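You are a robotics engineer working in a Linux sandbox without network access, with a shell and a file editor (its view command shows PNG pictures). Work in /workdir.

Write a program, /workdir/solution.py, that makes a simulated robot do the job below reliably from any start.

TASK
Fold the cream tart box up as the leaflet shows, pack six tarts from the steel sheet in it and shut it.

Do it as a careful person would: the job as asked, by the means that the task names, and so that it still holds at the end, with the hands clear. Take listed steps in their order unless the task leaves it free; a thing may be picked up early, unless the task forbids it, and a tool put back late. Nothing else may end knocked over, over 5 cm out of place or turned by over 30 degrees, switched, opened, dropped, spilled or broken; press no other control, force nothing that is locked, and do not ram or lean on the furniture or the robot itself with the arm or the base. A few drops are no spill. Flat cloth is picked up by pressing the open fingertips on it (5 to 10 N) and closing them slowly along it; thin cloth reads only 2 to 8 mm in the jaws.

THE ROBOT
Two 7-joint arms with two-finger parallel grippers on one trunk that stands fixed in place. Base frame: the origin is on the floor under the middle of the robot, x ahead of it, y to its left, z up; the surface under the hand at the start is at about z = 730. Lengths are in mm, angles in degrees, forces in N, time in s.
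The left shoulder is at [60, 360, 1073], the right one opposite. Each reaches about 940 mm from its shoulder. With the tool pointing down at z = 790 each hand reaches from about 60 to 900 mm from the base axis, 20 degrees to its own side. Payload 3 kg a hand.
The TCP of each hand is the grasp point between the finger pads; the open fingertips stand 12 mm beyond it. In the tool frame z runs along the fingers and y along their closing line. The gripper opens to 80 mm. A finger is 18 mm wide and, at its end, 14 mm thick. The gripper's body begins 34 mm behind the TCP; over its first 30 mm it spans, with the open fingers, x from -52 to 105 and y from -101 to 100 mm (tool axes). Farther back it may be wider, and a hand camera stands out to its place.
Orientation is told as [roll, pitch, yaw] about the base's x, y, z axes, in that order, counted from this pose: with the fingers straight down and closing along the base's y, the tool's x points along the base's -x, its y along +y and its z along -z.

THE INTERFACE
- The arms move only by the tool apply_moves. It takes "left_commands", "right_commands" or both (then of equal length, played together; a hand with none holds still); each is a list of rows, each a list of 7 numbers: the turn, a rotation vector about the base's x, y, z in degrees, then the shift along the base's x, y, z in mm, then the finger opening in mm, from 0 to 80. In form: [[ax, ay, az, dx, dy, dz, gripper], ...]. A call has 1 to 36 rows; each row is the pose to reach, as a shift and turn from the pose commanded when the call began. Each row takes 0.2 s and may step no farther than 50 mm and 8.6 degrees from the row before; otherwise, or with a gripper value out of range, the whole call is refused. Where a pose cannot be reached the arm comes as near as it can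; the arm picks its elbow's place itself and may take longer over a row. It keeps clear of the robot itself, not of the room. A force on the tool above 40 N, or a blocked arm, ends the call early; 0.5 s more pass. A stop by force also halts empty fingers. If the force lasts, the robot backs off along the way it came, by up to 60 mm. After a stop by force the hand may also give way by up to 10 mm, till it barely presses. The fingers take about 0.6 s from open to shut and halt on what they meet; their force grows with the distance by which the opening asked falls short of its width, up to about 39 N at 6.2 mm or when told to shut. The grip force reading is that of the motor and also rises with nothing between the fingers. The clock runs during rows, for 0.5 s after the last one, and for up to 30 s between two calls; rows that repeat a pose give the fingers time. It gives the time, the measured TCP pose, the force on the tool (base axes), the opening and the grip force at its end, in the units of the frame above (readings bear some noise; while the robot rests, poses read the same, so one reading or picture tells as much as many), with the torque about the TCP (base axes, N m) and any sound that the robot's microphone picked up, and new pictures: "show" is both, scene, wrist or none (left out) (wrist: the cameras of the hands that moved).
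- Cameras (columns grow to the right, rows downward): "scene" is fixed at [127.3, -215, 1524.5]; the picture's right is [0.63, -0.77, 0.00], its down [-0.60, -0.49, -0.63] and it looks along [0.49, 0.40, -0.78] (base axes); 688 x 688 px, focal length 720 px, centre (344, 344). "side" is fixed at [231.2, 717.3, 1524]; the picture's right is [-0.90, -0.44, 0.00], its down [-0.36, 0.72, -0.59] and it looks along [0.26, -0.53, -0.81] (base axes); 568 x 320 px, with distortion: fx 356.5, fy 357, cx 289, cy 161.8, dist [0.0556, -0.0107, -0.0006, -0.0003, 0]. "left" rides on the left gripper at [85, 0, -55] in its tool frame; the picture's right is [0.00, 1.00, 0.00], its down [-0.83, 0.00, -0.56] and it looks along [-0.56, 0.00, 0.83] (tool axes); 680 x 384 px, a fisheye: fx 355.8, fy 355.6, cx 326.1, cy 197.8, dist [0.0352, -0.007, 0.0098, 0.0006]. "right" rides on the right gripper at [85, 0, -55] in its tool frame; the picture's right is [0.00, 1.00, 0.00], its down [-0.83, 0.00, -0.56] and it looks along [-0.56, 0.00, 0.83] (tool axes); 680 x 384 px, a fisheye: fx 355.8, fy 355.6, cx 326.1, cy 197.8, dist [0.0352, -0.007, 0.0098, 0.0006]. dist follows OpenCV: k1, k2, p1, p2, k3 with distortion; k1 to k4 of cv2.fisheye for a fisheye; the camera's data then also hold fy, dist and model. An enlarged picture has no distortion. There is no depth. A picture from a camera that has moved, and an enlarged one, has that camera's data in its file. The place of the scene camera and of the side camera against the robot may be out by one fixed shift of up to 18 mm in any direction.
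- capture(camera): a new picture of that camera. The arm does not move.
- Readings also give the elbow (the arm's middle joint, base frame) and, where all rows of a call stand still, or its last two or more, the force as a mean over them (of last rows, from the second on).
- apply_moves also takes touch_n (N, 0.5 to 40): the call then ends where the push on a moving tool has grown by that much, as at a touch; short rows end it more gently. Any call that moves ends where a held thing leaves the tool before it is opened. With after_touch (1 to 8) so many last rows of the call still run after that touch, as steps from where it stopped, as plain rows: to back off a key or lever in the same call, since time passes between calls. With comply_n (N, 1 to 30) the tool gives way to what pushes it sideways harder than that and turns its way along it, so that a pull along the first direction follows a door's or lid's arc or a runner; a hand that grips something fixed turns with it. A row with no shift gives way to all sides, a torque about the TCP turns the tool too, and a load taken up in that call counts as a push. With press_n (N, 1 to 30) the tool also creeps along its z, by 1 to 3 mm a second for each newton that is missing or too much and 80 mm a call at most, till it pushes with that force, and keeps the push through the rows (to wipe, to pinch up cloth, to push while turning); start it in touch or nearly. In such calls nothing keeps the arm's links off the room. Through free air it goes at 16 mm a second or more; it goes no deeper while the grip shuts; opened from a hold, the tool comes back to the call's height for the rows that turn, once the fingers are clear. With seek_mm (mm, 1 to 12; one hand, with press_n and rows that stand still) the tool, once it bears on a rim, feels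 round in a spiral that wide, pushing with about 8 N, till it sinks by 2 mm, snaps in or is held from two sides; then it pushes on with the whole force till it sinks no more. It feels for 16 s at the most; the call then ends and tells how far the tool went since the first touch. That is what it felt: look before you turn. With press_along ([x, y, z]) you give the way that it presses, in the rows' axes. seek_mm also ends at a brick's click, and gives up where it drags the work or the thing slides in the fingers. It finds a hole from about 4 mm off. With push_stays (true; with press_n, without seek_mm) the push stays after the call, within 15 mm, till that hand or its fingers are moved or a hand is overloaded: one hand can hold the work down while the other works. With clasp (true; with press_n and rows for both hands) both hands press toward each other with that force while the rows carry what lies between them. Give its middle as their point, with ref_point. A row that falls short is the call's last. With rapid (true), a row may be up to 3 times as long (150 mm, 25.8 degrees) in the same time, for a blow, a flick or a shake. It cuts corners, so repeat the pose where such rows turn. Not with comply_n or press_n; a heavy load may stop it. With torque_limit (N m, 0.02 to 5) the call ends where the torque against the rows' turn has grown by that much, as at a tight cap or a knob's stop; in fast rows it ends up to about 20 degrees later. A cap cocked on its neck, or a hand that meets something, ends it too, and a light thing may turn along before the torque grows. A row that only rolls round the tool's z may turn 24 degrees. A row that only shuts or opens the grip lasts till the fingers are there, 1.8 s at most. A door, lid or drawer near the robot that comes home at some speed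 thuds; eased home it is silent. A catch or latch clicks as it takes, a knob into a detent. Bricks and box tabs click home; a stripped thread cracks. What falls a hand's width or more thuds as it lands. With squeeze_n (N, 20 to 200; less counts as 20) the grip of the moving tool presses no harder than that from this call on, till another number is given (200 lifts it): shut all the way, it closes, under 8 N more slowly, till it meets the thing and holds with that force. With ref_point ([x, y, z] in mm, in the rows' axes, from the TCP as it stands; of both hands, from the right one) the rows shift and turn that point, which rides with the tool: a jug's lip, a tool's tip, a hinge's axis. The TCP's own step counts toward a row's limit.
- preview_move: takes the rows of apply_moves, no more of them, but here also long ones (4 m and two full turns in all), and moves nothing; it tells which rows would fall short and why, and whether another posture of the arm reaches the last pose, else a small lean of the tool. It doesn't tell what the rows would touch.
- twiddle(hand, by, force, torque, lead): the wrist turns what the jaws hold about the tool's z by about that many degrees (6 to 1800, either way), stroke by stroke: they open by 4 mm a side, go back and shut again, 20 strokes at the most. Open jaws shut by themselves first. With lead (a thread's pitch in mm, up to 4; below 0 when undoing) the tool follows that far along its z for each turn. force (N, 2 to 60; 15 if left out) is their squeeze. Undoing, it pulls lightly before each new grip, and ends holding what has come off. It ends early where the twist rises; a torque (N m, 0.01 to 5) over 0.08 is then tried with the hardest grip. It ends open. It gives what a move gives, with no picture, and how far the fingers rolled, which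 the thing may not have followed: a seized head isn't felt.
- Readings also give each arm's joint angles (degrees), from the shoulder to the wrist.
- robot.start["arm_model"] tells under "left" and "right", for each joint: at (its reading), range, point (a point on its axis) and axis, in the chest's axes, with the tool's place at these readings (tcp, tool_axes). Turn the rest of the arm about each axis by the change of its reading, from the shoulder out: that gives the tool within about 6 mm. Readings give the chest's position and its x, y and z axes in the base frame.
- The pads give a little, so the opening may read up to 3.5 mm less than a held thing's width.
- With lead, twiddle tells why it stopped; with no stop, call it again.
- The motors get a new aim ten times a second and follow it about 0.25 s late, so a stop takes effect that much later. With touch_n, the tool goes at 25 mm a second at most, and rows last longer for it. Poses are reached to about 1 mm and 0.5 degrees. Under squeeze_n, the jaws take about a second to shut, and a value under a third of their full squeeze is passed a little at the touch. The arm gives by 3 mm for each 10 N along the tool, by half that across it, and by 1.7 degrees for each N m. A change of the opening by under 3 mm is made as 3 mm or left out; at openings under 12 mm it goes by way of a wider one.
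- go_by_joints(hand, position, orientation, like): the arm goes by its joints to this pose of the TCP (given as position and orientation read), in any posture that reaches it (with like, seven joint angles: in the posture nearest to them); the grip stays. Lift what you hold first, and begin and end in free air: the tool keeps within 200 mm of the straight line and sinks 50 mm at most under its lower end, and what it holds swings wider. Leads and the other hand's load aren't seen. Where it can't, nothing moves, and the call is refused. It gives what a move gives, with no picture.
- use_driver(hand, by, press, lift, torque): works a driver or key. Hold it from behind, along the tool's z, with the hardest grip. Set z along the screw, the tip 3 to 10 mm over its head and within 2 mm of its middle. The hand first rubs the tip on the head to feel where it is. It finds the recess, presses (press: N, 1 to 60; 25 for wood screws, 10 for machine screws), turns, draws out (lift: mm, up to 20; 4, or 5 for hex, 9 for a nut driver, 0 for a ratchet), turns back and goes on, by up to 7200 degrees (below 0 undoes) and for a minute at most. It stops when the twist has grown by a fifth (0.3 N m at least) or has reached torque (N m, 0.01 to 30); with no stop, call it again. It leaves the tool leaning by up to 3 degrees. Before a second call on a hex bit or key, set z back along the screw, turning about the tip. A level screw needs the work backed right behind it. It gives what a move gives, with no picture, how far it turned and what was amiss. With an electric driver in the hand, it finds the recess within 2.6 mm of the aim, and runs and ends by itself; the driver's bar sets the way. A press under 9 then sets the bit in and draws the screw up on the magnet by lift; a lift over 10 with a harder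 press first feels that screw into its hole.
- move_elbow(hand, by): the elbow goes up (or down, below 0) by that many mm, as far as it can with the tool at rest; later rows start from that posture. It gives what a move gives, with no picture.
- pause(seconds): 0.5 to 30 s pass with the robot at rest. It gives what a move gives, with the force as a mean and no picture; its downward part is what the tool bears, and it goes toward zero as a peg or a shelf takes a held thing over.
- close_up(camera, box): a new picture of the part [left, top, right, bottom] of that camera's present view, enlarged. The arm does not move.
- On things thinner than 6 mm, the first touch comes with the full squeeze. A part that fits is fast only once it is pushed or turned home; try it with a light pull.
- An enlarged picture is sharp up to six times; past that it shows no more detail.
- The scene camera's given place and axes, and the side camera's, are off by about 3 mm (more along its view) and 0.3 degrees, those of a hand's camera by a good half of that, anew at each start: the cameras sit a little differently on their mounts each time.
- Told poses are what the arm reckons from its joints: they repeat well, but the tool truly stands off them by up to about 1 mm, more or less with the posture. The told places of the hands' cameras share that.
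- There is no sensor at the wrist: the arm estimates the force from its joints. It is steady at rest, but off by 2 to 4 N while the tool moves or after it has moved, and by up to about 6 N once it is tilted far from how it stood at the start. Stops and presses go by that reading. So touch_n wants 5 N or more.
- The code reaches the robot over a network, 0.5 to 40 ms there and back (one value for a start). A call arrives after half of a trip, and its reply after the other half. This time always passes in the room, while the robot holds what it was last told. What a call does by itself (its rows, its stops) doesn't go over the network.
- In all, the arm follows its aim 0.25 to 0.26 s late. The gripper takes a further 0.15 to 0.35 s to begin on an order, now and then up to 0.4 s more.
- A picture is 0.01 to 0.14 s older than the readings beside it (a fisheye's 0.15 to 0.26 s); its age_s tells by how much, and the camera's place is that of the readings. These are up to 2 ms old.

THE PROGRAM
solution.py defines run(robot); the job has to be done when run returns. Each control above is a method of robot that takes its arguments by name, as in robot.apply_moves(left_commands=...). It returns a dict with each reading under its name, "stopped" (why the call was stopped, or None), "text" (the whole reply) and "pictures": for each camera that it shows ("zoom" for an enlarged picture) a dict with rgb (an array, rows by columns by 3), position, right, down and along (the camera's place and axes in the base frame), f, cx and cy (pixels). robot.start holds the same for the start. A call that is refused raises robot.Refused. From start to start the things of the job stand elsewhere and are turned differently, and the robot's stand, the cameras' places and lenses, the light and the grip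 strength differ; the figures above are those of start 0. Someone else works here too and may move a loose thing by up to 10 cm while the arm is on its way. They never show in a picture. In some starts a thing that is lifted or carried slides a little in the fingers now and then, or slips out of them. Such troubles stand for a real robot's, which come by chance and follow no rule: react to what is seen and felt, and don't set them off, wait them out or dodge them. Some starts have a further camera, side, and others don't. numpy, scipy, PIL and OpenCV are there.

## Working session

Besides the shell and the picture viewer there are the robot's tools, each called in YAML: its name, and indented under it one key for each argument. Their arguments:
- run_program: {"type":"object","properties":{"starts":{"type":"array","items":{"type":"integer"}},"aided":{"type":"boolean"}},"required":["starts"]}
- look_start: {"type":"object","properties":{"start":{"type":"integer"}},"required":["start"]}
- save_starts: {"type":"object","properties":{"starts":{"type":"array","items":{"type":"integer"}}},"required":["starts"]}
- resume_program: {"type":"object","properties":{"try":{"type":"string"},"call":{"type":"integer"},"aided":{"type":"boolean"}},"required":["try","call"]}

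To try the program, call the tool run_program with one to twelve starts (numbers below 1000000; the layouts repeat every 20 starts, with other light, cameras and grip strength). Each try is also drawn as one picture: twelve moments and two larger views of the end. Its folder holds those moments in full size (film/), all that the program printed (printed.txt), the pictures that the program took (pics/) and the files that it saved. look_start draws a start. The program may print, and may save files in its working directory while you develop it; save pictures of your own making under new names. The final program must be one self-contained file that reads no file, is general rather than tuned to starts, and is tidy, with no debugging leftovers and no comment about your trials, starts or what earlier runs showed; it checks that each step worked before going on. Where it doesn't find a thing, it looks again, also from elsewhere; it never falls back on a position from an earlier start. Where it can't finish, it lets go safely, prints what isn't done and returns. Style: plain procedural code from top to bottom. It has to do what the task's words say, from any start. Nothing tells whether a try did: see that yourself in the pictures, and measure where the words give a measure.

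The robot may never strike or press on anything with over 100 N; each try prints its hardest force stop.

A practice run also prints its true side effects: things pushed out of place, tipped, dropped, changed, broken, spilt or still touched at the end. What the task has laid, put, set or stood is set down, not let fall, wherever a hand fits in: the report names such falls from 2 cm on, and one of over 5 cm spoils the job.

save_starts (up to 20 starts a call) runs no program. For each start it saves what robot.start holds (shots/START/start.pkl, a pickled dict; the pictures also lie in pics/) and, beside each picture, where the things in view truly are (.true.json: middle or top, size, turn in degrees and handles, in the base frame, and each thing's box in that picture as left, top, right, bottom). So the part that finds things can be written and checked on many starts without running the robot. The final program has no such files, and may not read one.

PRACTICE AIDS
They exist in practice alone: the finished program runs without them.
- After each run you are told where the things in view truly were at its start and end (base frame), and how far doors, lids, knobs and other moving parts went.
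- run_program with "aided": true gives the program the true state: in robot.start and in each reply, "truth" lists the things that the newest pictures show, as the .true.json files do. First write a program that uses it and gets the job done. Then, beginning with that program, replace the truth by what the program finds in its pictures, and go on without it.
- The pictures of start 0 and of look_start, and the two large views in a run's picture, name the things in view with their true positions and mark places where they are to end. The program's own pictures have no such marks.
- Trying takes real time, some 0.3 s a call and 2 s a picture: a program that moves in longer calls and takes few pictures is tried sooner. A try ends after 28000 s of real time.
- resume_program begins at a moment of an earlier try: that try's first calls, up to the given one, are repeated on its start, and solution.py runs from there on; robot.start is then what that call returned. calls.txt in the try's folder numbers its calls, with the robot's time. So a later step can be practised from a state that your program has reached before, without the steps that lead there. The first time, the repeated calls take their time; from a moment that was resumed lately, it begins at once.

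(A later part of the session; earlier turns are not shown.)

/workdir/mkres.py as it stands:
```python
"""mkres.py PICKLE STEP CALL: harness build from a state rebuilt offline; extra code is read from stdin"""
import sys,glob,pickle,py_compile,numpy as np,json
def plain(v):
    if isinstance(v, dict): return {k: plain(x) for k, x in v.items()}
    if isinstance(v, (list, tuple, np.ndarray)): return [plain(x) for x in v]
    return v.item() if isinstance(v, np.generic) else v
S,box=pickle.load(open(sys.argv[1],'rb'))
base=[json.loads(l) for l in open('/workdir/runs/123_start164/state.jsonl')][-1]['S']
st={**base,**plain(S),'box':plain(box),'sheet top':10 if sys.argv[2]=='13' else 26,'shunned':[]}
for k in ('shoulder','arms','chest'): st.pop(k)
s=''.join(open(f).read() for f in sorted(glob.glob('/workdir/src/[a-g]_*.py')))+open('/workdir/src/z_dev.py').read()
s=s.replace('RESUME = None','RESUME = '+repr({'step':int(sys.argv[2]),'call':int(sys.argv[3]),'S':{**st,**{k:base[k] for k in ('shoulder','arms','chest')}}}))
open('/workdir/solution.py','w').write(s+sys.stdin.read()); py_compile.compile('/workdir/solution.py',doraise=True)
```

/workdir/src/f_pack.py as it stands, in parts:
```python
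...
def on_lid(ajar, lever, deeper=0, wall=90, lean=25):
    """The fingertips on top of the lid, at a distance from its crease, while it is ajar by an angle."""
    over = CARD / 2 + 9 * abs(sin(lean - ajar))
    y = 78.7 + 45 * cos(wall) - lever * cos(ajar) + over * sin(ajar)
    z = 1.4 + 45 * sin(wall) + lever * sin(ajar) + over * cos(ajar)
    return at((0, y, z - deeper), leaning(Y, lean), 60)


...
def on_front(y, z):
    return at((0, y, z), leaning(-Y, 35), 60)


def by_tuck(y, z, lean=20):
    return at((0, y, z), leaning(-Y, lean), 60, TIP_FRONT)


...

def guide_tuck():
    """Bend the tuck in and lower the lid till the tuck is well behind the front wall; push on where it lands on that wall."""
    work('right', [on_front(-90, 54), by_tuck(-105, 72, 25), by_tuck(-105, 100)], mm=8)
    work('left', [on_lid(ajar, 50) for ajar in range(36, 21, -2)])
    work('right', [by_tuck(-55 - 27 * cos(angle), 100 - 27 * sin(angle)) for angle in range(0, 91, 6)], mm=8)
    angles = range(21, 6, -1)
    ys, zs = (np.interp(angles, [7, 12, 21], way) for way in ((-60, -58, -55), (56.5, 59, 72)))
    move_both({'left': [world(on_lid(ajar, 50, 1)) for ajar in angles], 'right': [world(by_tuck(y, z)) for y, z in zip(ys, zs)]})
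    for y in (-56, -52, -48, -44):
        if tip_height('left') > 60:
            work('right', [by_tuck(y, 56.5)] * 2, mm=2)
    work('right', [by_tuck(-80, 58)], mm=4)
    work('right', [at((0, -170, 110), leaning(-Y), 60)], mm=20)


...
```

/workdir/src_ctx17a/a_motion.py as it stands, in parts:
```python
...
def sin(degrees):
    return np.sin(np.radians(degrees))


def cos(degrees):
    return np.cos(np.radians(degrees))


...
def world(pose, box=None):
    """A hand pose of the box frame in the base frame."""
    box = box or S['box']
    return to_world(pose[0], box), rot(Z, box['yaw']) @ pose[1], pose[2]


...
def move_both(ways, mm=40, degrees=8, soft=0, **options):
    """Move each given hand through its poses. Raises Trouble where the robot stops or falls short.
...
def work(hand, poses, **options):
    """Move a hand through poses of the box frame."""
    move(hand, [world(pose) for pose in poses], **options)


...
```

```bash
cd /workdir && cat runs/131_start1004/log.txt | cut -c1-250; cat runs/130_start1004/log.txt | cut -c1-250
```

```text
 615  1061 STEP 13 shutting the lid
 615  1061   room [20. 11.] 20
 619  1067      fit (499.0 192.5 14.8)  n 355 spread 0.18 contra 0.04
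 619  1067      fit hover 1.5
 628  1084  tr [41.4 80. ] [-113.5   97.5] F [-2.  0.] [-0. -0.] bw=90.5 lid=49.3 tuck=67.2 [498.0, 193.0]
 631  1086  tr [33.4 68. ] [-113.3   97.5] F [0. 2.] [-0.  0.] bw=90.6 lid=64.4 tuck=67.2 [498.0, 192.0]
 634  1091  tr [34.3 67.7] [-63.7  70. ] F [2. 2.] [-3.  1.] bw=89.8 lid=65.4 tuck=115.4 [498.0, 192.0]
 637  1094  tr [30.6 59.4] [-69.7  53.4] F [ 2. 10.] [-4. -0.] bw=90.2 lid=78.3 tuck=117.0 [498.0, 193.0]
 640  1096  tr [30.  57.1] [-88.6  54.7] F [1. 5.] [-0.  1.] bw=90.2 lid=81.7 tuck=95.5 [498.0, 192.0]
 643  1098  tr [29.8 57. ] [-169.8  110.6] F [1. 5.] [ 1. -1.] bw=90.2 lid=81.8 tuck=95.5 [498.0, 192.0]
 646  1100  tr [29.1 49.8] [-169.9  110.4] F [-0.  9.] [ 1. -1.] bw=90.2 lid=92.1 tuck=88.2 [498.0, 192.0]
 650  1112  tr [28.7 61.9] [-170.   110.3] F [-2. -1.] [ 1. -0.] bw=90.2 lid=92.9 tuck=86.6 [498.0, 192.0]
 653  1114  tr [ 29.1 151.5] [-170.   110.3] F [-1. -3.] [ 1. -1.] bw=87.2 lid=92.9 tuck=86.6 [498.0, 192.0]
 658  1120      fit (499.3 192.7 14.5)  n 450 spread 0.30 contra 0.00
 658  1120      fit (499.2 192.7 14.5)  n 445 spread 0.30 contra 0.00
 658  1120   located moved 2.1 (499.3 192.7 14.5) fw=89 wt=84 iw=95 ls=89 rs=89 lbe=86 rbe=86 lfe=86 rfe=86 lw=77 rw=88 tuck=67 bw=87 lid=89 | TRUE (498 192 15 t0) tuck=87 rw=91 lid=93 lw=92 wt=87 fw=89 iw=92 rs=90 ls=89 rbe=90 bw=87 lbe=90
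 658  1120 PRINT The box is folded, packed and shut.
 638  1118 STEP 13 shutting the lid
 641  1120      fit (500.1 190.0 15.3)  n 408 spread 0.31 contra 0.00
 641  1120      fit (500.1 189.9 15.3)  n 410 spread 0.31 contra 0.00
 641  1120   located moved 4.5 (500.1 189.9 15.3) fw=89 wt=84 iw=95 ls=89 rs=89 lbe=86 rbe=86 lfe=86 rfe=86 lw=91 rw=91 tuck=53 bw=52 lid=52 | TRUE (500 190 15 t0) tuck=49 lid=52 rw=91 lw=92 wt=87 iw=92 fw=89 rs=90 bw=52
 641  1120   room [20. 11.] 20
 645  1126      fit (502.0 189.1 15.2)  n 245 spread 0.21 contra 0.24
 645  1126      fit hover 2.6
 653  1138  tr [41.  80.1] [-113.4   97.3] F [ 1. -2.] [1. 0.] bw=81.2 lid=63.2 tuck=61.5 [500.0, 190.0]
 656  1141  tr [33.  67.6] [-113.4   97.4] F [-0.  3.] [0. 0.] bw=84.7 lid=73.9 tuck=61.5 [500.0, 190.0]
 659  1145  tr [33.2 67.2] [-63.6  70.1] F [1. 1.] [-2.  2.] bw=85.4 lid=77.7 tuck=81.9 [497.0, 200.0]
 662  1148  tr [32.2 63. ] [-70.3  57.6] F [ 7. 20.] [-3.  8.] bw=85.9 lid=81.2 tuck=70.9 [497.0, 200.0]
 665  1150  tr [32.2 62.9] [-70.1  57.5] F [ 7. 20.] [-12.  10.] bw=85.8 lid=81.2 tuck=71.0 [497.0, 201.0]
 668  1151  tr [32.7 63.1] [-68.9  57.6] F [ 9. 23.] [-17.  10.] bw=85.8 lid=81.1 tuck=72.8 [497.0, 201.0]
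 671  1152  tr [34.1 63. ] [-67.2  57.4] F [12. 23.] [-22.  10.] bw=85.8 lid=81.0 tuck=73.3 [498.0, 203.0]
 674  1153  tr [36.  63.3] [-65.   57.7] F [15. 23.] [-28.  10.] bw=85.9 lid=80.9 tuck=73.5 [498.0, 205.0]
 677  1156  tr [29.8 56.8] [-87.7  55.3] F [2. 6.] [-0. -1.] bw=90.6 lid=84.1 tuck=47.9 [497.0, 203.0]
 680  1158  tr [29.7 56.8] [-170.3  110.5] F [2. 4.] [0. 0.] bw=90.6 lid=84.1 tuck=47.8 [497.0, 203.0]
 683  1159  tr [29.2 54. ] [-170.1  110.9] F [ 6. 20.] [0. 0.] bw=90.6 lid=86.7 tuck=24.7 [497.0, 203.0]
 683  1159 PRINT Trouble: the tuck has not gone in
 689  1168      fit (497.8 200.7 15.2)  n 318 spread 0.37 contra 0.18
 689  1168      fit (497.9 200.5 15.2)  n 445 spread 0.31 contra 0.00
 689  1168   located moved 10.8 (497.9 200.5 15.2) fw=89 wt=84 iw=95 ls=89 rs=89 lbe=86 rbe=86 lfe=86 rfe=86 lw=90 rw=90 tuck=47 bw=51 lid=53 | TRUE (497 201 15 t0) tuck=46 lid=52 rw=90 lw=91 wt=87 iw=92 fw=89 rs=90 bw=52 ls=89 rbe=89 lbe=86
 689  1168   room [20. 11.] 20
 693  1173      fit (498.2 201.2 15.2)  n 272 spread 0.21 contra 0.21
 693  1173      fit hover 0.8
 701  1185  tr [41.4 80. ] [-113.2   97.1] F [ 1. -1.] [0. 0.] bw=81.5 lid=63.4 tuck=57.5 [497.0, 201.0]
 704  1188  tr [32.9 67.3] [-113.3   96.8] F [0. 2.] [0. 0.] bw=84.8 lid=74.6 tuck=57.5 [497.0, 201.0]
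 707  1192  tr [33.3 67.2] [-63.  70.] F [2. 1.] [-2. -0.] bw=85.3 lid=77.5 tuck=82.7 [495.0, 211.0]
 710  1196  tr [32.1 64.2] [-68.8  57.7] F [ 9. 27.] [-5.  8.] bw=85.7 lid=80.0 tuck=76.6 [495.0, 211.0]
 713  1197  tr [32.3 64.3] [-68.   57.6] F [ 9. 28.] [-11.   9.] bw=85.7 lid=80.0 tuck=78.1 [495.0, 211.0]
 716  1198  tr [32.5 64.3] [-67.5  57.5] F [10. 27.] [-17.  12.] bw=85.6 lid=80.0 tuck=78.4 [496.0, 211.0]
 719  1199  tr [33.6 64.3] [-66.3  57.7] F [12. 27.] [-22.  12.] bw=85.6 lid=79.9 tuck=79.0 [496.0, 213.0]
 722  1200  tr [34.6 64.7] [-63.2  57.9] F [14. 28.] [-24.  11.] bw=85.6 lid=79.5 tuck=84.2 [496.0, 214.0]
 725  1203  tr [29.4 55.6] [-87.7  54.9] F [-0.  0.] [ 1. -0.] bw=86.9 lid=89.8 tuck=88.9 [494.0, 217.0]
 728  1205  tr [29.5 55.5] [-170.   110.1] F [-0.  0.] [ 0. -0.] bw=86.9 lid=89.8 tuck=88.9 [494.0, 217.0]
 731  1206  tr [29.  49.1] [-169.9  109.9] F [-1.  6.] [ 0. -0.] bw=87.4 lid=95.3 tuck=84.3 [494.0, 217.0]
 735  1219  tr [28.4 61.7] [-169.9  109.8] F [-1. -1.] [ 0. -0.] bw=87.4 lid=95.3 tuck=84.3 [494.0, 217.0]
 738  1221  tr [ 29.2 151.7] [-170.   109.7] F [-1. -2.] [ 0. -0.] bw=87.4 lid=95.3 tuck=84.3 [494.0, 217.0]
 743  1227      fit (494.3 217.5 15.3)  n 245 spread 0.40 contra 0.00
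 743  1227      fit (494.4 217.3 15.3)  n 436 spread 0.32 contra 0.00
 743  1227   located moved 17.2 (494.4 217.3 15.3) fw=89 wt=84 iw=95 ls=89 rs=89 lbe=86 rbe=86 lfe=86 rfe=86 lw=90 rw=91 tuck=50 bw=88 lid=87 | TRUE (494 217 16 t0) tuck=84 lid=95 rw=90 lw=90 wt=92 iw=87 fw=89 rs=90 bw=87 ls=90 rbe=89 lbe=89
 743  1227 PRINT The box is folded, packed and shut.
```

View /workdir/runs/131_start1004/film.png

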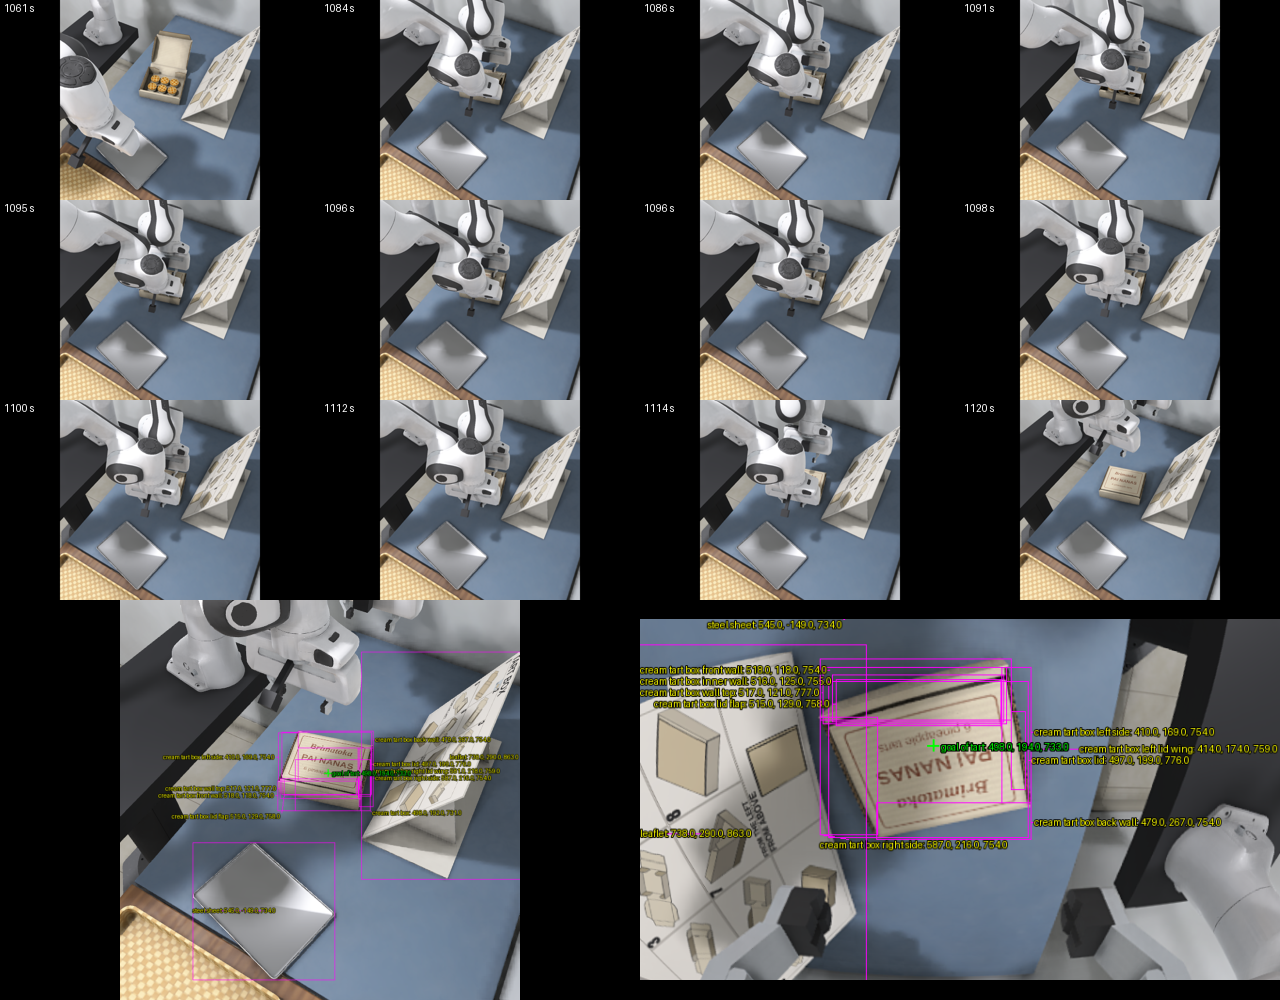

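```bash
cd /workdir && cp -r src src_ctx18a && PYTHONPATH=. python3 - <<'EOF'
import re
p='/workdir/src/f_pack.py'
s=open(p).read()
old=s[s.index('def guide_tuck():'):s.index("    move_both({'left': [world(on_lid(ajar, 50, 1))")]
new='''def guide_tuck():
    """Bend the tuck in and lower the lid till the tuck is well behind the front wall; push on where it lands on that wall.

    A lid whose crease is bent already lags and sags under the push, so the fingers reach farther and lower for its tuck.
    """
    lag, sag = (3, 11) if S['box'].get('lid', 0) > 35 else (0, 0)
    work('right', [on_front(-90, 54), by_tuck(-105, 72, 25), by_tuck(-105, 100)], mm=8)
    work('left', [on_lid(ajar, 50) for ajar in range(36, 21, -2)])
    work('right', [by_tuck(-55 - 27 * cos(angle) + np.interp(angle, [45, 90], [0, lag]),
                           100 - 27 * sin(angle) - np.interp(angle, [35, 80], [0, sag])) for angle in range(0, 91, 6)], mm=8)
    angles = range(21, 6, -1)
    ys, zs = (np.interp(angles, [7, 12, 21], way) for way in ((lag - 60, lag - 58, lag - 55), (56.5, 59, 72 - sag)))
'''
open(p,'w').write(s.replace(old,new))
EOF
python3 mkres.py /tmp/s1004.pkl 13 638 < tr_lid3.txt
```

```text
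(no output)
```

resume_program:
  try: "127_start1004"
  call: 638
  aided: true

```text
start 1004: the program ran to its end; ended at 1223 s after 87 calls; force stops 1, the hardest at 40 N; side effects: none; picture: runs/132_start1004/film.png
truly, at the start (base frame, mm): cream tart box middle [412.0, 183.0, 731.0], turned 9.0 degrees; tart middle [608.0, -202.0, 744.0], turned -103.0 degrees; cream tart box inside top [412.0, 185.0, 733.0], turned 9.0 degrees; tart middle [482.0, -97.0, 744.0], turned 22.0 degrees; tart middle [554.0, -113.0, 744.0], turned -28.0 degrees; tart middle [625.0, -130.0, 744.0], turned -78.0 degrees; tart middle [466.0, -169.0, 744.0], turned -3.0 degrees; tart middle [537.0, -185.0, 744.0], turned -53.0 degrees; leaflet middle [738.0, 290.0, 863.0], turned -89.0 degrees; cream tart box right back ear middle [510.0, 298.0, 731.0], turned to 0.0 degrees (shut 90.0, open 0.0); cream tart box right side middle [525.0, 200.0, 731.0], turned to 0.0 degrees (shut 90.0, open 0.0); basket middle [505.0, -375.0, 748.0], turned -90.0 degrees; cream tart box right lid wing middle [486.0, 393.0, 731.0], turned to 0.0 degrees (shut 90.0, open 0.0); cream tart box right front ear middle [540.0, 99.0, 731.0], turned to -0.0 degrees (shut 90.0, open 0.0); cream tart box back wall middle [398.0, 281.0, 731.0], turned to -0.0 degrees (shut 90.0, open 0.0); steel sheet middle [545.0, -149.0, 734.0], turned 77.0 degrees
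truly, at the end (base frame, mm): cream tart box inside top [490.0, 228.0, 733.0], turned 15.0 degrees; cream tart box wall top middle [510.0, 155.0, 777.0], turned to 87.5 degrees (shut 90.0, open 0.0); cream tart box back wall middle [471.0, 302.0, 754.0], turned to 87.4 degrees (shut 90.0, open 0.0); cream tart box front wall middle [510.0, 152.0, 754.0], turned to 89.3 degrees (shut 90.0, open 0.0); cream tart box lid middle [489.0, 233.0, 773.0], turned to 95.2 degrees (shut 90.0, open 0.0); cream tart box inner wall middle [509.0, 159.0, 755.0], turned to 91.5 degrees (shut 90.0, open 0.0); cream tart box lid flap middle [507.0, 163.0, 752.0], turned to 84.4 degrees (shut 90.0, open 0.0); cream tart box right lid wing middle [574.0, 253.0, 756.0], turned to 90.4 degrees (shut 90.0, open 0.0); cream tart box right side middle [579.0, 250.0, 754.0], turned to 89.7 degrees (shut 90.0, open 0.0); cream tart box left side middle [402.0, 203.0, 754.0], turned to 89.9 degrees (shut 90.0, open 0.0); leaflet middle [738.0, 290.0, 863.0], turned -89.0 degrees; steel sheet middle [545.0, -149.0, 734.0], turned 77.0 degrees
truly, parts that move: cream tart box right back ear turns from 90 (shut) to 0 (open) degrees: 0 at the start, 0 to 89.3 on the way, 89.2 at the end; cream tart box right side turns from 90 (shut) to 0 (open) degrees: 0 at the start, 0 to 89.7 on the way, 89.7 at the end; cream tart box right lid wing turns from 90 (shut) to 0 (open) degrees: 0 at the start, 0 to 91.7 on the way, 90.4 at the end; cream tart box right front ear turns from 90 (shut) to 0 (open) degrees: -0 at the start, -0 to -0 on the way, -0 at the end; cream tart box back wall turns from 90 (shut) to 0 (open) degrees: -0 at the start, -0 to 88.2 on the way, 87.4 at the end; cream tart box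 lid flap turns from 90 (shut) to 0 (open) degrees: 48.7 at the start, 48.7 to 89.4 on the way, 84.4 at the end; cream tart box lid turns from 90 (shut) to 0 (open) degrees: 52.1 at the start, 51.5 to 95.2 on the way, 95.2 at the end; cream tart box left lid wing turns from 90 (shut) to 0 (open) degrees: 91.2 at the start, 90.1 to 91.2 on the way, 90.1 at the end
Trouble: stopped in row 15 (left hand): the force on the tool passed its limit at 40 N (the readings are from after the stop); the commanded pose is now the measured one
The box is folded, packed and shut.
```

```bash
cd /workdir && cat runs/132_start1004/log.txt | cut -c1-220
```

```text
 638  1118 STEP 13 shutting the lid
 641  1120      fit (500.1 189.9 15.3)  n 406 spread 0.30 contra 0.00
 641  1120      fit (500.1 190.0 15.3)  n 402 spread 0.30 contra 0.00
 641  1120   located moved 4.5 (500.1 189.9 15.3) fw=89 wt=84 iw=95 ls=89 rs=89 lbe=86 rbe=86 lfe=86 rfe=86 lw=91 rw=91 tuck=53 bw=52 lid=52 | TRUE (500 190 15 t0) tuck=49 lid=52 rw=91 lw=92 wt=87 iw=92 fw=89 rs=90
 641  1120   room [20. 11.] 20
 645  1126      fit (501.1 189.3 15.3)  n 270 spread 0.21 contra 0.24
 645  1126      fit hover 1.2
 653  1139  tr [41.6 79.9] [-113.6   97. ] F [ 0. -1.] [0. 0.] bw=81.2 lid=63.1 tuck=59.2 [500.0, 190.0]
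 656  1141  tr [33.9 67. ] [-113.5   97.5] F [-1.  3.] [0. 0.] bw=84.7 lid=74.0 tuck=59.2 [500.0, 190.0]
 659  1145  tr [34.  66.7] [-61.2  59.8] F [-1.  1.] [-1.  2.] bw=85.6 lid=79.2 tuck=80.6 [496.0, 206.0]
 660  1145    !! stopped in row 15 (left hand): the force on the tool passed its limit at 40 N (the readings are from after the stop); the commanded pose is now the me []
 662  1149  tr [30.8 64.2] [-66.6  54.6] F [-1.  1.] [0. 0.] bw=86.0 lid=82.0 tuck=67.5 [496.0, 207.0]
 662  1149 PRINT Trouble: stopped in row 15 (left hand): the force on the tool passed its limit at 40 N (the readings are from after the stop); the commanded pose is now the measured one
 668  1158      fit (496.2 206.9 15.6)  n 295 spread 0.38 contra 0.19
 668  1158      fit (491.1 225.8 15.6)  n 248 spread 3.91 contra 0.40
 671  1161      fit (496.4 207.0 15.4)  n 296 spread 0.33 contra 0.19
 671  1161      fit (496.5 206.9 15.3)  n 428 spread 0.29 contra 0.00
 671  1161      fit (498.9 198.9 15.2)  n 87 spread 2.82 contra 0.65
 671  1161      fit (496.6 207.3 15.2)  n 106 spread 0.67 contra 0.49
 671  1161      fit (496.6 207.0 15.1)  n 140 spread 0.48 contra 0.54
 671  1161      fit (496.4 206.9 15.3)  n 427 spread 0.29 contra 0.00
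 671  1161      fit (496.4 207.0 15.4)  n 296 spread 0.33 contra 0.19
 671  1161      fit (504.7 177.8 15.3)  n 124 spread 0.62 contra 0.58
 671  1161      fit (504.7 177.9 15.3)  n 121 spread 0.61 contra 0.71
 671  1161      fit (496.7 207.1 15.1)  n 190 spread 0.41 contra 0.41
 671  1161      fit (496.6 207.0 15.2)  n 200 spread 0.43 contra 0.35
 671  1161      fit (496.6 207.0 15.2)  n 177 spread 0.44 contra 0.37
 671  1161      fit (496.5 206.9 15.3)  n 428 spread 0.29 contra 0.00
 671  1161      fit (496.4 207.0 15.4)  n 300 spread 0.33 contra 0.19
 671  1161      fit (496.6 207.0 15.2)  n 169 spread 0.40 contra 0.39
 671  1161      fit (496.6 207.0 15.3)  n 153 spread 0.45 contra 0.61
 671  1161   located moved 17.4 (496.5 206.9 15.3) fw=89 wt=84 iw=95 ls=89 rs=89 lbe=86 rbe=86 lfe=86 rfe=86 lw=91 rw=90 tuck=64 bw=51 lid=52 | TRUE (496 207 15 t0) tuck=62 lid=52 rw=90 lw=91 wt=87 iw=92 fw=89 rs=90 ls=8
 671  1161   room [20. 11.] 19
 675  1170      fit (497.2 206.6 15.3)  n 258 spread 0.21 contra 0.20
 675  1170      fit hover 1.0
 683  1182  tr [41.3 79.9] [-113.4   97.7] F [ 1. -1.] [-1.  0.] bw=81.5 lid=63.5 tuck=61.6 [496.0, 207.0]
 686  1184  tr [32.8 67.8] [-113.4   97.6] F [-2.  2.] [-1.  0.] bw=84.7 lid=74.1 tuck=61.6 [496.0, 207.0]
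 689  1188  tr [32.7 66.9] [-60.   59.4] F [-0.  0.] [-2.  1.] bw=85.6 lid=79.2 tuck=84.9 [491.0, 222.0]
 692  1192  tr [31.7 66.2] [-65.6  54.5] F [ 6. 29.] [-0.  0.] bw=86.4 lid=78.7 tuck=84.4 [492.0, 222.0]
 695  1193  tr [31.6 66.2] [-64.   54.3] F [ 5. 29.] [-1.  0.] bw=86.4 lid=78.7 tuck=84.3 [492.0, 222.0]
 698  1194  tr [32.1 66.1] [-62.5  54.8] F [ 6. 28.] [-6.  2.] bw=85.6 lid=79.4 tuck=83.6 [492.0, 222.0]
 701  1196  tr [32.1 66.2] [-61.1  54.4] F [ 7. 29.] [-10.   3.] bw=85.6 lid=79.4 tuck=86.8 [492.0, 222.0]
 704  1197  tr [30.2 56.4] [-51.7  53.7] F [1. 2.] [-1.  1.] bw=86.8 lid=89.0 tuck=89.4 [491.0, 227.0]
 707  1200  tr [29.7 56.1] [-88.3  55.6] F [-0.  1.] [1. 1.] bw=86.9 lid=89.2 tuck=89.3 [491.0, 227.0]
 710  1201  tr [29.6 56. ] [-170.1  110. ] F [-1.  0.] [ 1. -0.] bw=86.9 lid=89.3 tuck=89.2 [491.0, 227.0]
 713  1203  tr [28.1 48.9] [-169.6  110.4] F [-1.  5.] [ 1. -0.] bw=88.2 lid=94.4 tuck=85.3 [491.0, 226.0]
 717  1215  tr [28.8 61.2] [-169.6  110.4] F [-2. -1.] [ 1. -0.] bw=87.4 lid=95.2 tuck=84.4 [491.0, 226.0]
 720  1217  tr [ 28.4 151.4] [-169.6  110.3] F [-1. -2.] [ 0. -0.] bw=87.4 lid=95.2 tuck=84.4 [491.0, 226.0]
 725  1223      fit (491.2 226.8 14.6)  n 345 spread 0.36 contra 0.00
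 725  1223      fit (491.2 226.8 14.6)  n 344 spread 0.36 contra 0.00
 725  1223   located moved 20.7 (491.2 226.8 14.6) fw=89 wt=84 iw=95 ls=89 rs=89 lbe=86 rbe=86 lfe=86 rfe=86 lw=91 rw=90 tuck=62 bw=87 lid=94 | TRUE (491 226 15 t0) tuck=84 lid=95 rw=90 lw=90 wt=88 iw=92 fw=89 rs=90 ls=9
 725  1223 PRINT The box is folded, packed and shut.
```

```bash
cd /workdir && cp src_ctx18a/f_pack.py src/f_pack.py && cat src/d_look.py
```

```text
# ---------------------------------------------------------------- keeping track of the box

def parked(hand):
    return above(370, min(S.get('wall', 650) - 155, 600), 340, -90) if hand == 'left' else above(420, -170, 290, 90)


def let_go():
    """Free both hands from whatever they touch and lift them clear. A pinning hand holds the card down till last."""
    for _ in range(3):
        pinning, S['pinning'] = S['pinning'], None
        ways = {}
        for hand in HANDS:
            position, axes, opening = S['aim'][hand]
            gap = S['reply'][hand + '_finger_gap']
            loose = position, axes, min(gap + 24, 80) if S['reply'][hand + '_finger_force'] > 1 else opening
            rise = max(0, 90 - tip_height(hand))
            ways[hand] = [loose] * 4 + [raised(loose, rise / 5), raised(loose, rise)]
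        with suppress(Trouble):
            if pinning:
                move(pinning, [raised((*measured(pinning), 80), CARD - 3 - tip_height(pinning))], mm=2)
                move(OTHER[pinning], ways.pop(OTHER[pinning]), mm=15)
            return move_both(ways, mm=15)


def drawn_in(hand, pose, by=150):
    """A pose shifted toward the hand's own shoulder, as far as the arm can fold, but not close to the trunk."""
    home = (S['shoulder'][hand] - pose[0]) * [1, 1, 0]
    x, y, z = pose[0] + unit(home) * np.clip(np.linalg.norm(home) - 440, 0, by)
    return np.array([max(x, min(pose[0][0], 380)), y, z]), pose[1], pose[2]


def draw_back(hand):
    """Raise an arm's elbow and take its hand to its parking place."""
    with suppress(S['robot'].Refused):
        S['reply'] = S['robot'].move_elbow(hand=hand, by=250)
    pose = S['aim'][hand]
    move(hand, [drawn_in(hand, pose) if hand == 'right' else raised(drawn_in(hand, pose, 30), max(0, 200 - tip_height(hand)))])
    go({hand: parked(hand)}, 280)
    set_posture(hand)


def lift_to(goals):
    """Bring hands to goals high over the table, one by one where they are in each other's way."""
    for order in ((), HANDS[::-1], HANDS, HANDS[::-1]):
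        try:
            for hand in order:
                draw_back(hand)
            if max(tip_height(hand) for hand in HANDS) < 120:
                move('right', [drawn_in('right', S['aim']['right'])])
            go(goals, 280 if order else 200)
            break
        except Trouble as trouble:
            print('On lifting the hands:', trouble)
            let_go()
    else:
        raise Unfinished('the hands cannot be lifted clear')
    for hand in goals:
        set_posture(hand)


def overview():
    """A picture of the box from each hand, high on either side of it."""
    corners = np.vstack(list(panel_corners(S['box']).values()))
    x, y, _ = (corners.min(0) + corners.max(0)) / 2
    x, y = np.clip(x, 380, 560), np.clip(y, 0, 340)
    lift_to({'left': above(x, y + 135, 280, -90), 'right': above(x, y - 135, 280, 90)})
    S['views'] = [snap(hand) for hand in HANDS]
    return S['views']


def distance_moved(a, b):
    return np.linalg.norm((to_world([(0, -100, 0), (0, 200, 0)], a) - to_world([(0, -100, 0), (0, 200, 0)], b)), axis=1).max()


def sprung_hinges(box):
    """The creases that have been bent and stand at whatever angle they have sprung back to."""
    walls = ['left side', 'right side', 'front wall', 'wall top', 'inner wall'] if box.get('inner wall', 0) < 90 else []
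    splayed = [name for name in PANELS if name.endswith('ear') and box.get(name, 0) < -3]
    return splayed + [name for name in walls + ['left wing', 'right wing', 'tuck', 'back wall', 'lid'] if box.get(name, 0) > 3]


def rated_fit(views, guess, most_doubt):
    """The box fitted from a guess: how well the pictures bear it out, whether that is enough, and the box."""
    box, agreeing, spread = fit(views, guess, sprung_hinges(guess), (10, 6, 4, 3))
    doubt = contradiction(views, box)
    return agreeing * (1 - 2 * doubt), agreeing > 60 and spread < 1.5 and doubt < most_doubt, box


def locate(choices=({},)):
    """Look where the box is and, if a hand got to work on it, which set of hinge angles it has. Gives how far it has moved."""
    before, choices = S['box'], choices if S['at work'] else [{}]
    for span, most_doubt in ((0, 0.15), (24, 0.15), (60, 0.2), (60, 0.28)):
        views = overview()
        expected = {**before, **choices[0]}
        found = search(views, expected, before['yaw'] + np.arange(-span, span + 1, 4)) if span else expected
        places = [before, fit(views, found)[0]]
        guesses = [scan_hinges(views, place, choices) for place in places]
        if span:
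            guesses += [{**place, **choice} for place in places for choice in choices]
        _, enough, S['box'] = max((rated_fit(views, guess, most_doubt) for guess in guesses), key=lambda rating: rating[0])
        if enough:
            return distance_moved(before, S['box'])
        if not span:
            S['box'] = before
    raise Unfinished('the box cannot be made out')


def confirm_place():
    """Make sure from where the hands are that the box is still where it was seen."""
    views = [snap(hand) for hand in HANDS]
    box, _, spread = fit(views, S['box'], sprung_hinges(S['box']))
    doubted = S.pop('doubted', None)
    confirmed = doubted and distance_moved(doubted, S['box']) < 3
    if not confirmed and (distance_moved(box, S['box']) > 5 + 3 * min(spread, 4) or contradiction(views, box) > 0.35):
        S['doubted'] = S['box']
        raise Trouble('the box seems to have moved')


def hover(stance, height=200, ahead=()):
    """Bring hands to poses just over the box; make sure that it has not moved and that the stances ahead can be reached.

    The right hand comes in low from its own side, under the left arm, whose elbow may be tilted out of its way.
    """
    S['at work'] = False
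    goals = {hand: world(pose) for hand, pose in stance.items()}
    tilt = TILTS[tilted_margins(ahead, [box_place()]).argmax()] if ahead else 0
    go({hand: raised(goal, 65 if tilt else 0) if hand == 'left' else drawn_in(hand, goal) for hand, goal in goals.items()}, height)
    if tilt:
        set_posture('left', tilt)
    go(goals, 0)
    confirm_place()
    if ahead:
        check_reach(ahead)
    S['at work'] = True


def gather_tarts(views):
    """The tarts that the views show, each from the camera that is most nearly over it."""
    sightings = [(np.linalg.norm(tart - view['position'][:2]), tuple(tart)) for view in views for tart in find_tarts(view)]
    tarts = []
    for distance, tart in sorted(sightings):
        if distance < 420 and tart[1] > S['mat end'] - 15 and all(np.linalg.norm(other - tart) > 30 for other in tarts):
            tarts.append(np.array(tart))
    return tarts


def survey():
    """Find the flat blank, the tarts and the bounds of the table, and calibrate the hand cameras on the blank."""
    for x, apart in ((480, 0), (400, -70), (540, 50)):
        lift_to({'left': above(x, 420 + apart, 290, -90), 'right': above(x, -150 - apart, 290, 90)})
        fresh = [snap(hand) for hand in HANDS]
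        S['box'] = fit(fresh, search(fresh, ORIGIN, np.arange(-180, 180, 5)))[0]
        if contradiction(fresh, S['box']) < 0.3:
            break
    else:
        raise Unfinished('the blank is not to be seen')
    for _ in range(3):
        blank = overview()
        x, y, _ = to_world((0, 60, 0))
        x = np.clip(x - 70, 370, 480)
        lift_to({'left': above(x, min(y + 130, 480), 280, -10), 'right': above(x, y - 150, 280, 20)})
        blank += [snap(hand) for hand in HANDS]
        box = calibrate(blank, fit(blank, S['box'])[0])
        if contradiction(blank, box) < 0.1:
            break
        S['mount'] = {hand: np.zeros(7) for hand in HANDS}
        S['box'] = fit(blank[2:], search(blank[2:], box, box['yaw'] + np.arange(-40, 41, 4)))[0]
    S['box'] = box
    views = fresh + blank + [view_of(hand, S['robot'].start['pictures'][hand]) for hand in HANDS]
    find_bounds(views)
    for x, y in ((420, -100), (560, -100), (480, 150)):
        if len(gather_tarts(views)) >= 6:
            break
        lift_to({'left': parked('left'), 'right': above(x, y, 280, 90)})
        views.append(snap('right'))
    tarts = gather_tarts(views)
    if len(tarts) < 4:
        raise Unfinished('the tarts are not to be seen')
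    S['sheet'] = cv2.minAreaRect(np.float32(tarts))
    S['sheet top'] = 26
    find_leaflet(views)


# ---------------------------------------------------------------- moving the box

def on_card(x, y, camera_side):
    return at((x, y, CARD), leaning(camera_side), 14)


def on_side(hand, z=16, opening=None, y=20):
    """Astride the side wall that is nearer to the hand."""
    if opening is None:
        opening = 36 if S['box'].get(hand + ' side', 0) > 70 else 80
    return at((92 * SIDE[hand], y, z), leaning(Y * SIDE[hand]), opening)


SLIDE_GRIPS = [{'left': on_card(*left, left_side), 'right': on_card(*right, right_side)}
               for left, right in (((118, 100), (-118, -103)), ((118, 100), (-20, -150)), ((20, 200), (20, -150)),
                                   ((40, 100), (-118, -103)), ((-20, 100), (-20, -150)))
               for left_side in (X, Y) for right_side in (-X, -Y)]


def along_path(pose, path):
    return [world(pose, dict(zip(PLACE, place))) for place in path]


def slide(goal):
    """Slide the flat blank to a place under the fingertips of both hands."""
    line = np.linspace(box_place(), goal, 6)
    grip = max(SLIDE_GRIPS, key=lambda g: min(work_margin([g], line).min(), 15))
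    path = plan_path(goal, [grip])
    hover({hand: raised(pose, 70) for hand, pose in grip.items()})
    move_both({hand: [world(raised(pose, 4))] for hand, pose in grip.items()}, mm=15)
    move_both({hand: [world(raised(pose, -2.5))] for hand, pose in grip.items()}, mm=1.8)
    move_both({hand: along_path(raised(pose, -2.5), path) for hand, pose in grip.items()}, mm=6, degrees=1.2)
    S['box'] = {**S['box'], **dict(zip(PLACE, goal))}
    move_both({hand: [world(raised(pose, z)) for z in (4, 12, 80)] for hand, pose in grip.items()})


def pinch_side(hand, y=20):
    work(hand, [on_side(hand, y=y)], mm=15)
    work(hand, [on_side(hand, opening=0, y=y)] * 5, squeeze_n=25)
    if S['reply'][hand + '_finger_gap'] < 0.8:
        raise Trouble('the side wall is not between the fingers')


def release_side(hand, y=20):
    work(hand, [on_side(hand, opening=0, y=y)] + [on_side(hand, y=y)] * 4 + [on_side(hand, 90, y=y)], mm=20)


def take_side(hand):
    lift_to({OTHER[hand]: parked(OTHER[hand])})
    hover({hand: on_side(hand, 75)})
    pinch_side(hand)


def straighten_side(hand):
    take_side(hand)
    release_side(hand)


def carry(goal, hands):
    """Take the box by a side wall and lead it over the table to a place. Where an arm has fallen short, the hands take turns."""
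    line = np.linspace(box_place(), goal, 6)
    room = {hand: np.min([stance_margin({hand: on_side(hand, z)}, line, 0) for z in (16, 120)]) for hand in hands}
    able = sorted((hand for hand in hands if room[hand] >= min(max(room.values()), 0)), key=room.get, reverse=True)
    hand = able[len(S['shunned']) % len(able)]
    path = plan_path(goal, [{hand: on_side(hand)}])
    take_side(hand)
    move(hand, along_path(on_side(hand, 17.5, 0), path), mm=12, degrees=4)
    S['box'] = {**S['box'], **dict(zip(PLACE, goal))}
    release_side(hand)


def make_room(stances, later, yaws):
    """Move the box, if need be, to where the hands have room for their stances."""
    for attempt in range(5):
        room = step_margin(stances, yaws, [box_place()])[0] + 2 * attempt
        if room >= 5:
            return
        goal, best = best_place(stances, later, yaws)
        if room >= best - 5:
            return
        upright = [hand for hand in HANDS if S['box'].get(hand + ' side', 0) > 36]
        if upright:
            carry(goal, upright)
        else:
            slide(goal)
        locate()
```

```bash
cd /workdir && ls runs/132_start1004/pics | head -60
```

```text
698_left.json
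698_left.png
699_right.json
699_right.png
702_left.json
702_left.png
703_right.json
703_right.png
710_right.json
710_right.png
711_scene.json
711_scene.png
713_right.json
713_right.png
714_scene.json
714_scene.png
716_right.json
716_right.png
717_scene.json
717_scene.png
719_right.json
719_right.png
720_scene.json
720_scene.png
725_left.json
725_left.png
726_right.json
726_right.png
728_left.json
728_left.png
729_right.json
729_right.png
732_left.json
732_left.png
733_right.json
733_right.png
740_right.json
740_right.png
741_scene.json
741_scene.png
743_right.json
743_right.png
744_scene.json
744_scene.png
746_right.json
746_right.png
747_scene.json
747_scene.png
749_right.json
749_right.png
750_scene.json
750_scene.png
752_right.json
752_right.png
753_scene.json
753_scene.png
755_right.json
755_right.png
756_scene.json
756_scene.png
```

```bash
cd /workdir && ls runs/132_start1004/pics/*.png | sed 's/.*\///' | tr '\n' ' '; python3 - <<'EOF'
import cv2,numpy as np
d='/workdir/runs/132_start1004/pics/'
ims=[cv2.imread(d+n) for n in ('710_right.png','713_right.png','716_right.png','719_right.png')]
cv2.imwrite('/tmp/m.png',np.vstack([np.hstack(ims[:2]),np.hstack(ims[2:])]))
EOF
```

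```text
698_left.png 699_right.png 702_left.png 703_right.png 710_right.png 711_scene.png 713_right.png 714_scene.png 716_right.png 717_scene.png 719_right.png 720_scene.png 725_left.png 726_right.png 728_left.png 729_right.png 732_left.png 733_right.png 740_right.png 741_scene.png 743_right.png 744_scene.png 746_right.png 747_scene.png 749_right.png 750_scene.png 752_right.png 753_scene.png 755_right.png 756_scene.png 758_right.png 759_scene.png 761_right.png 762_scene.png 764_right.png 765_scene.png 767_right.png 768_scene.png 770_right.png 771_scene.png 774_right.png 775_scene.png 777_right.png 778_scene.png 782_left.png 783_right.png 
```

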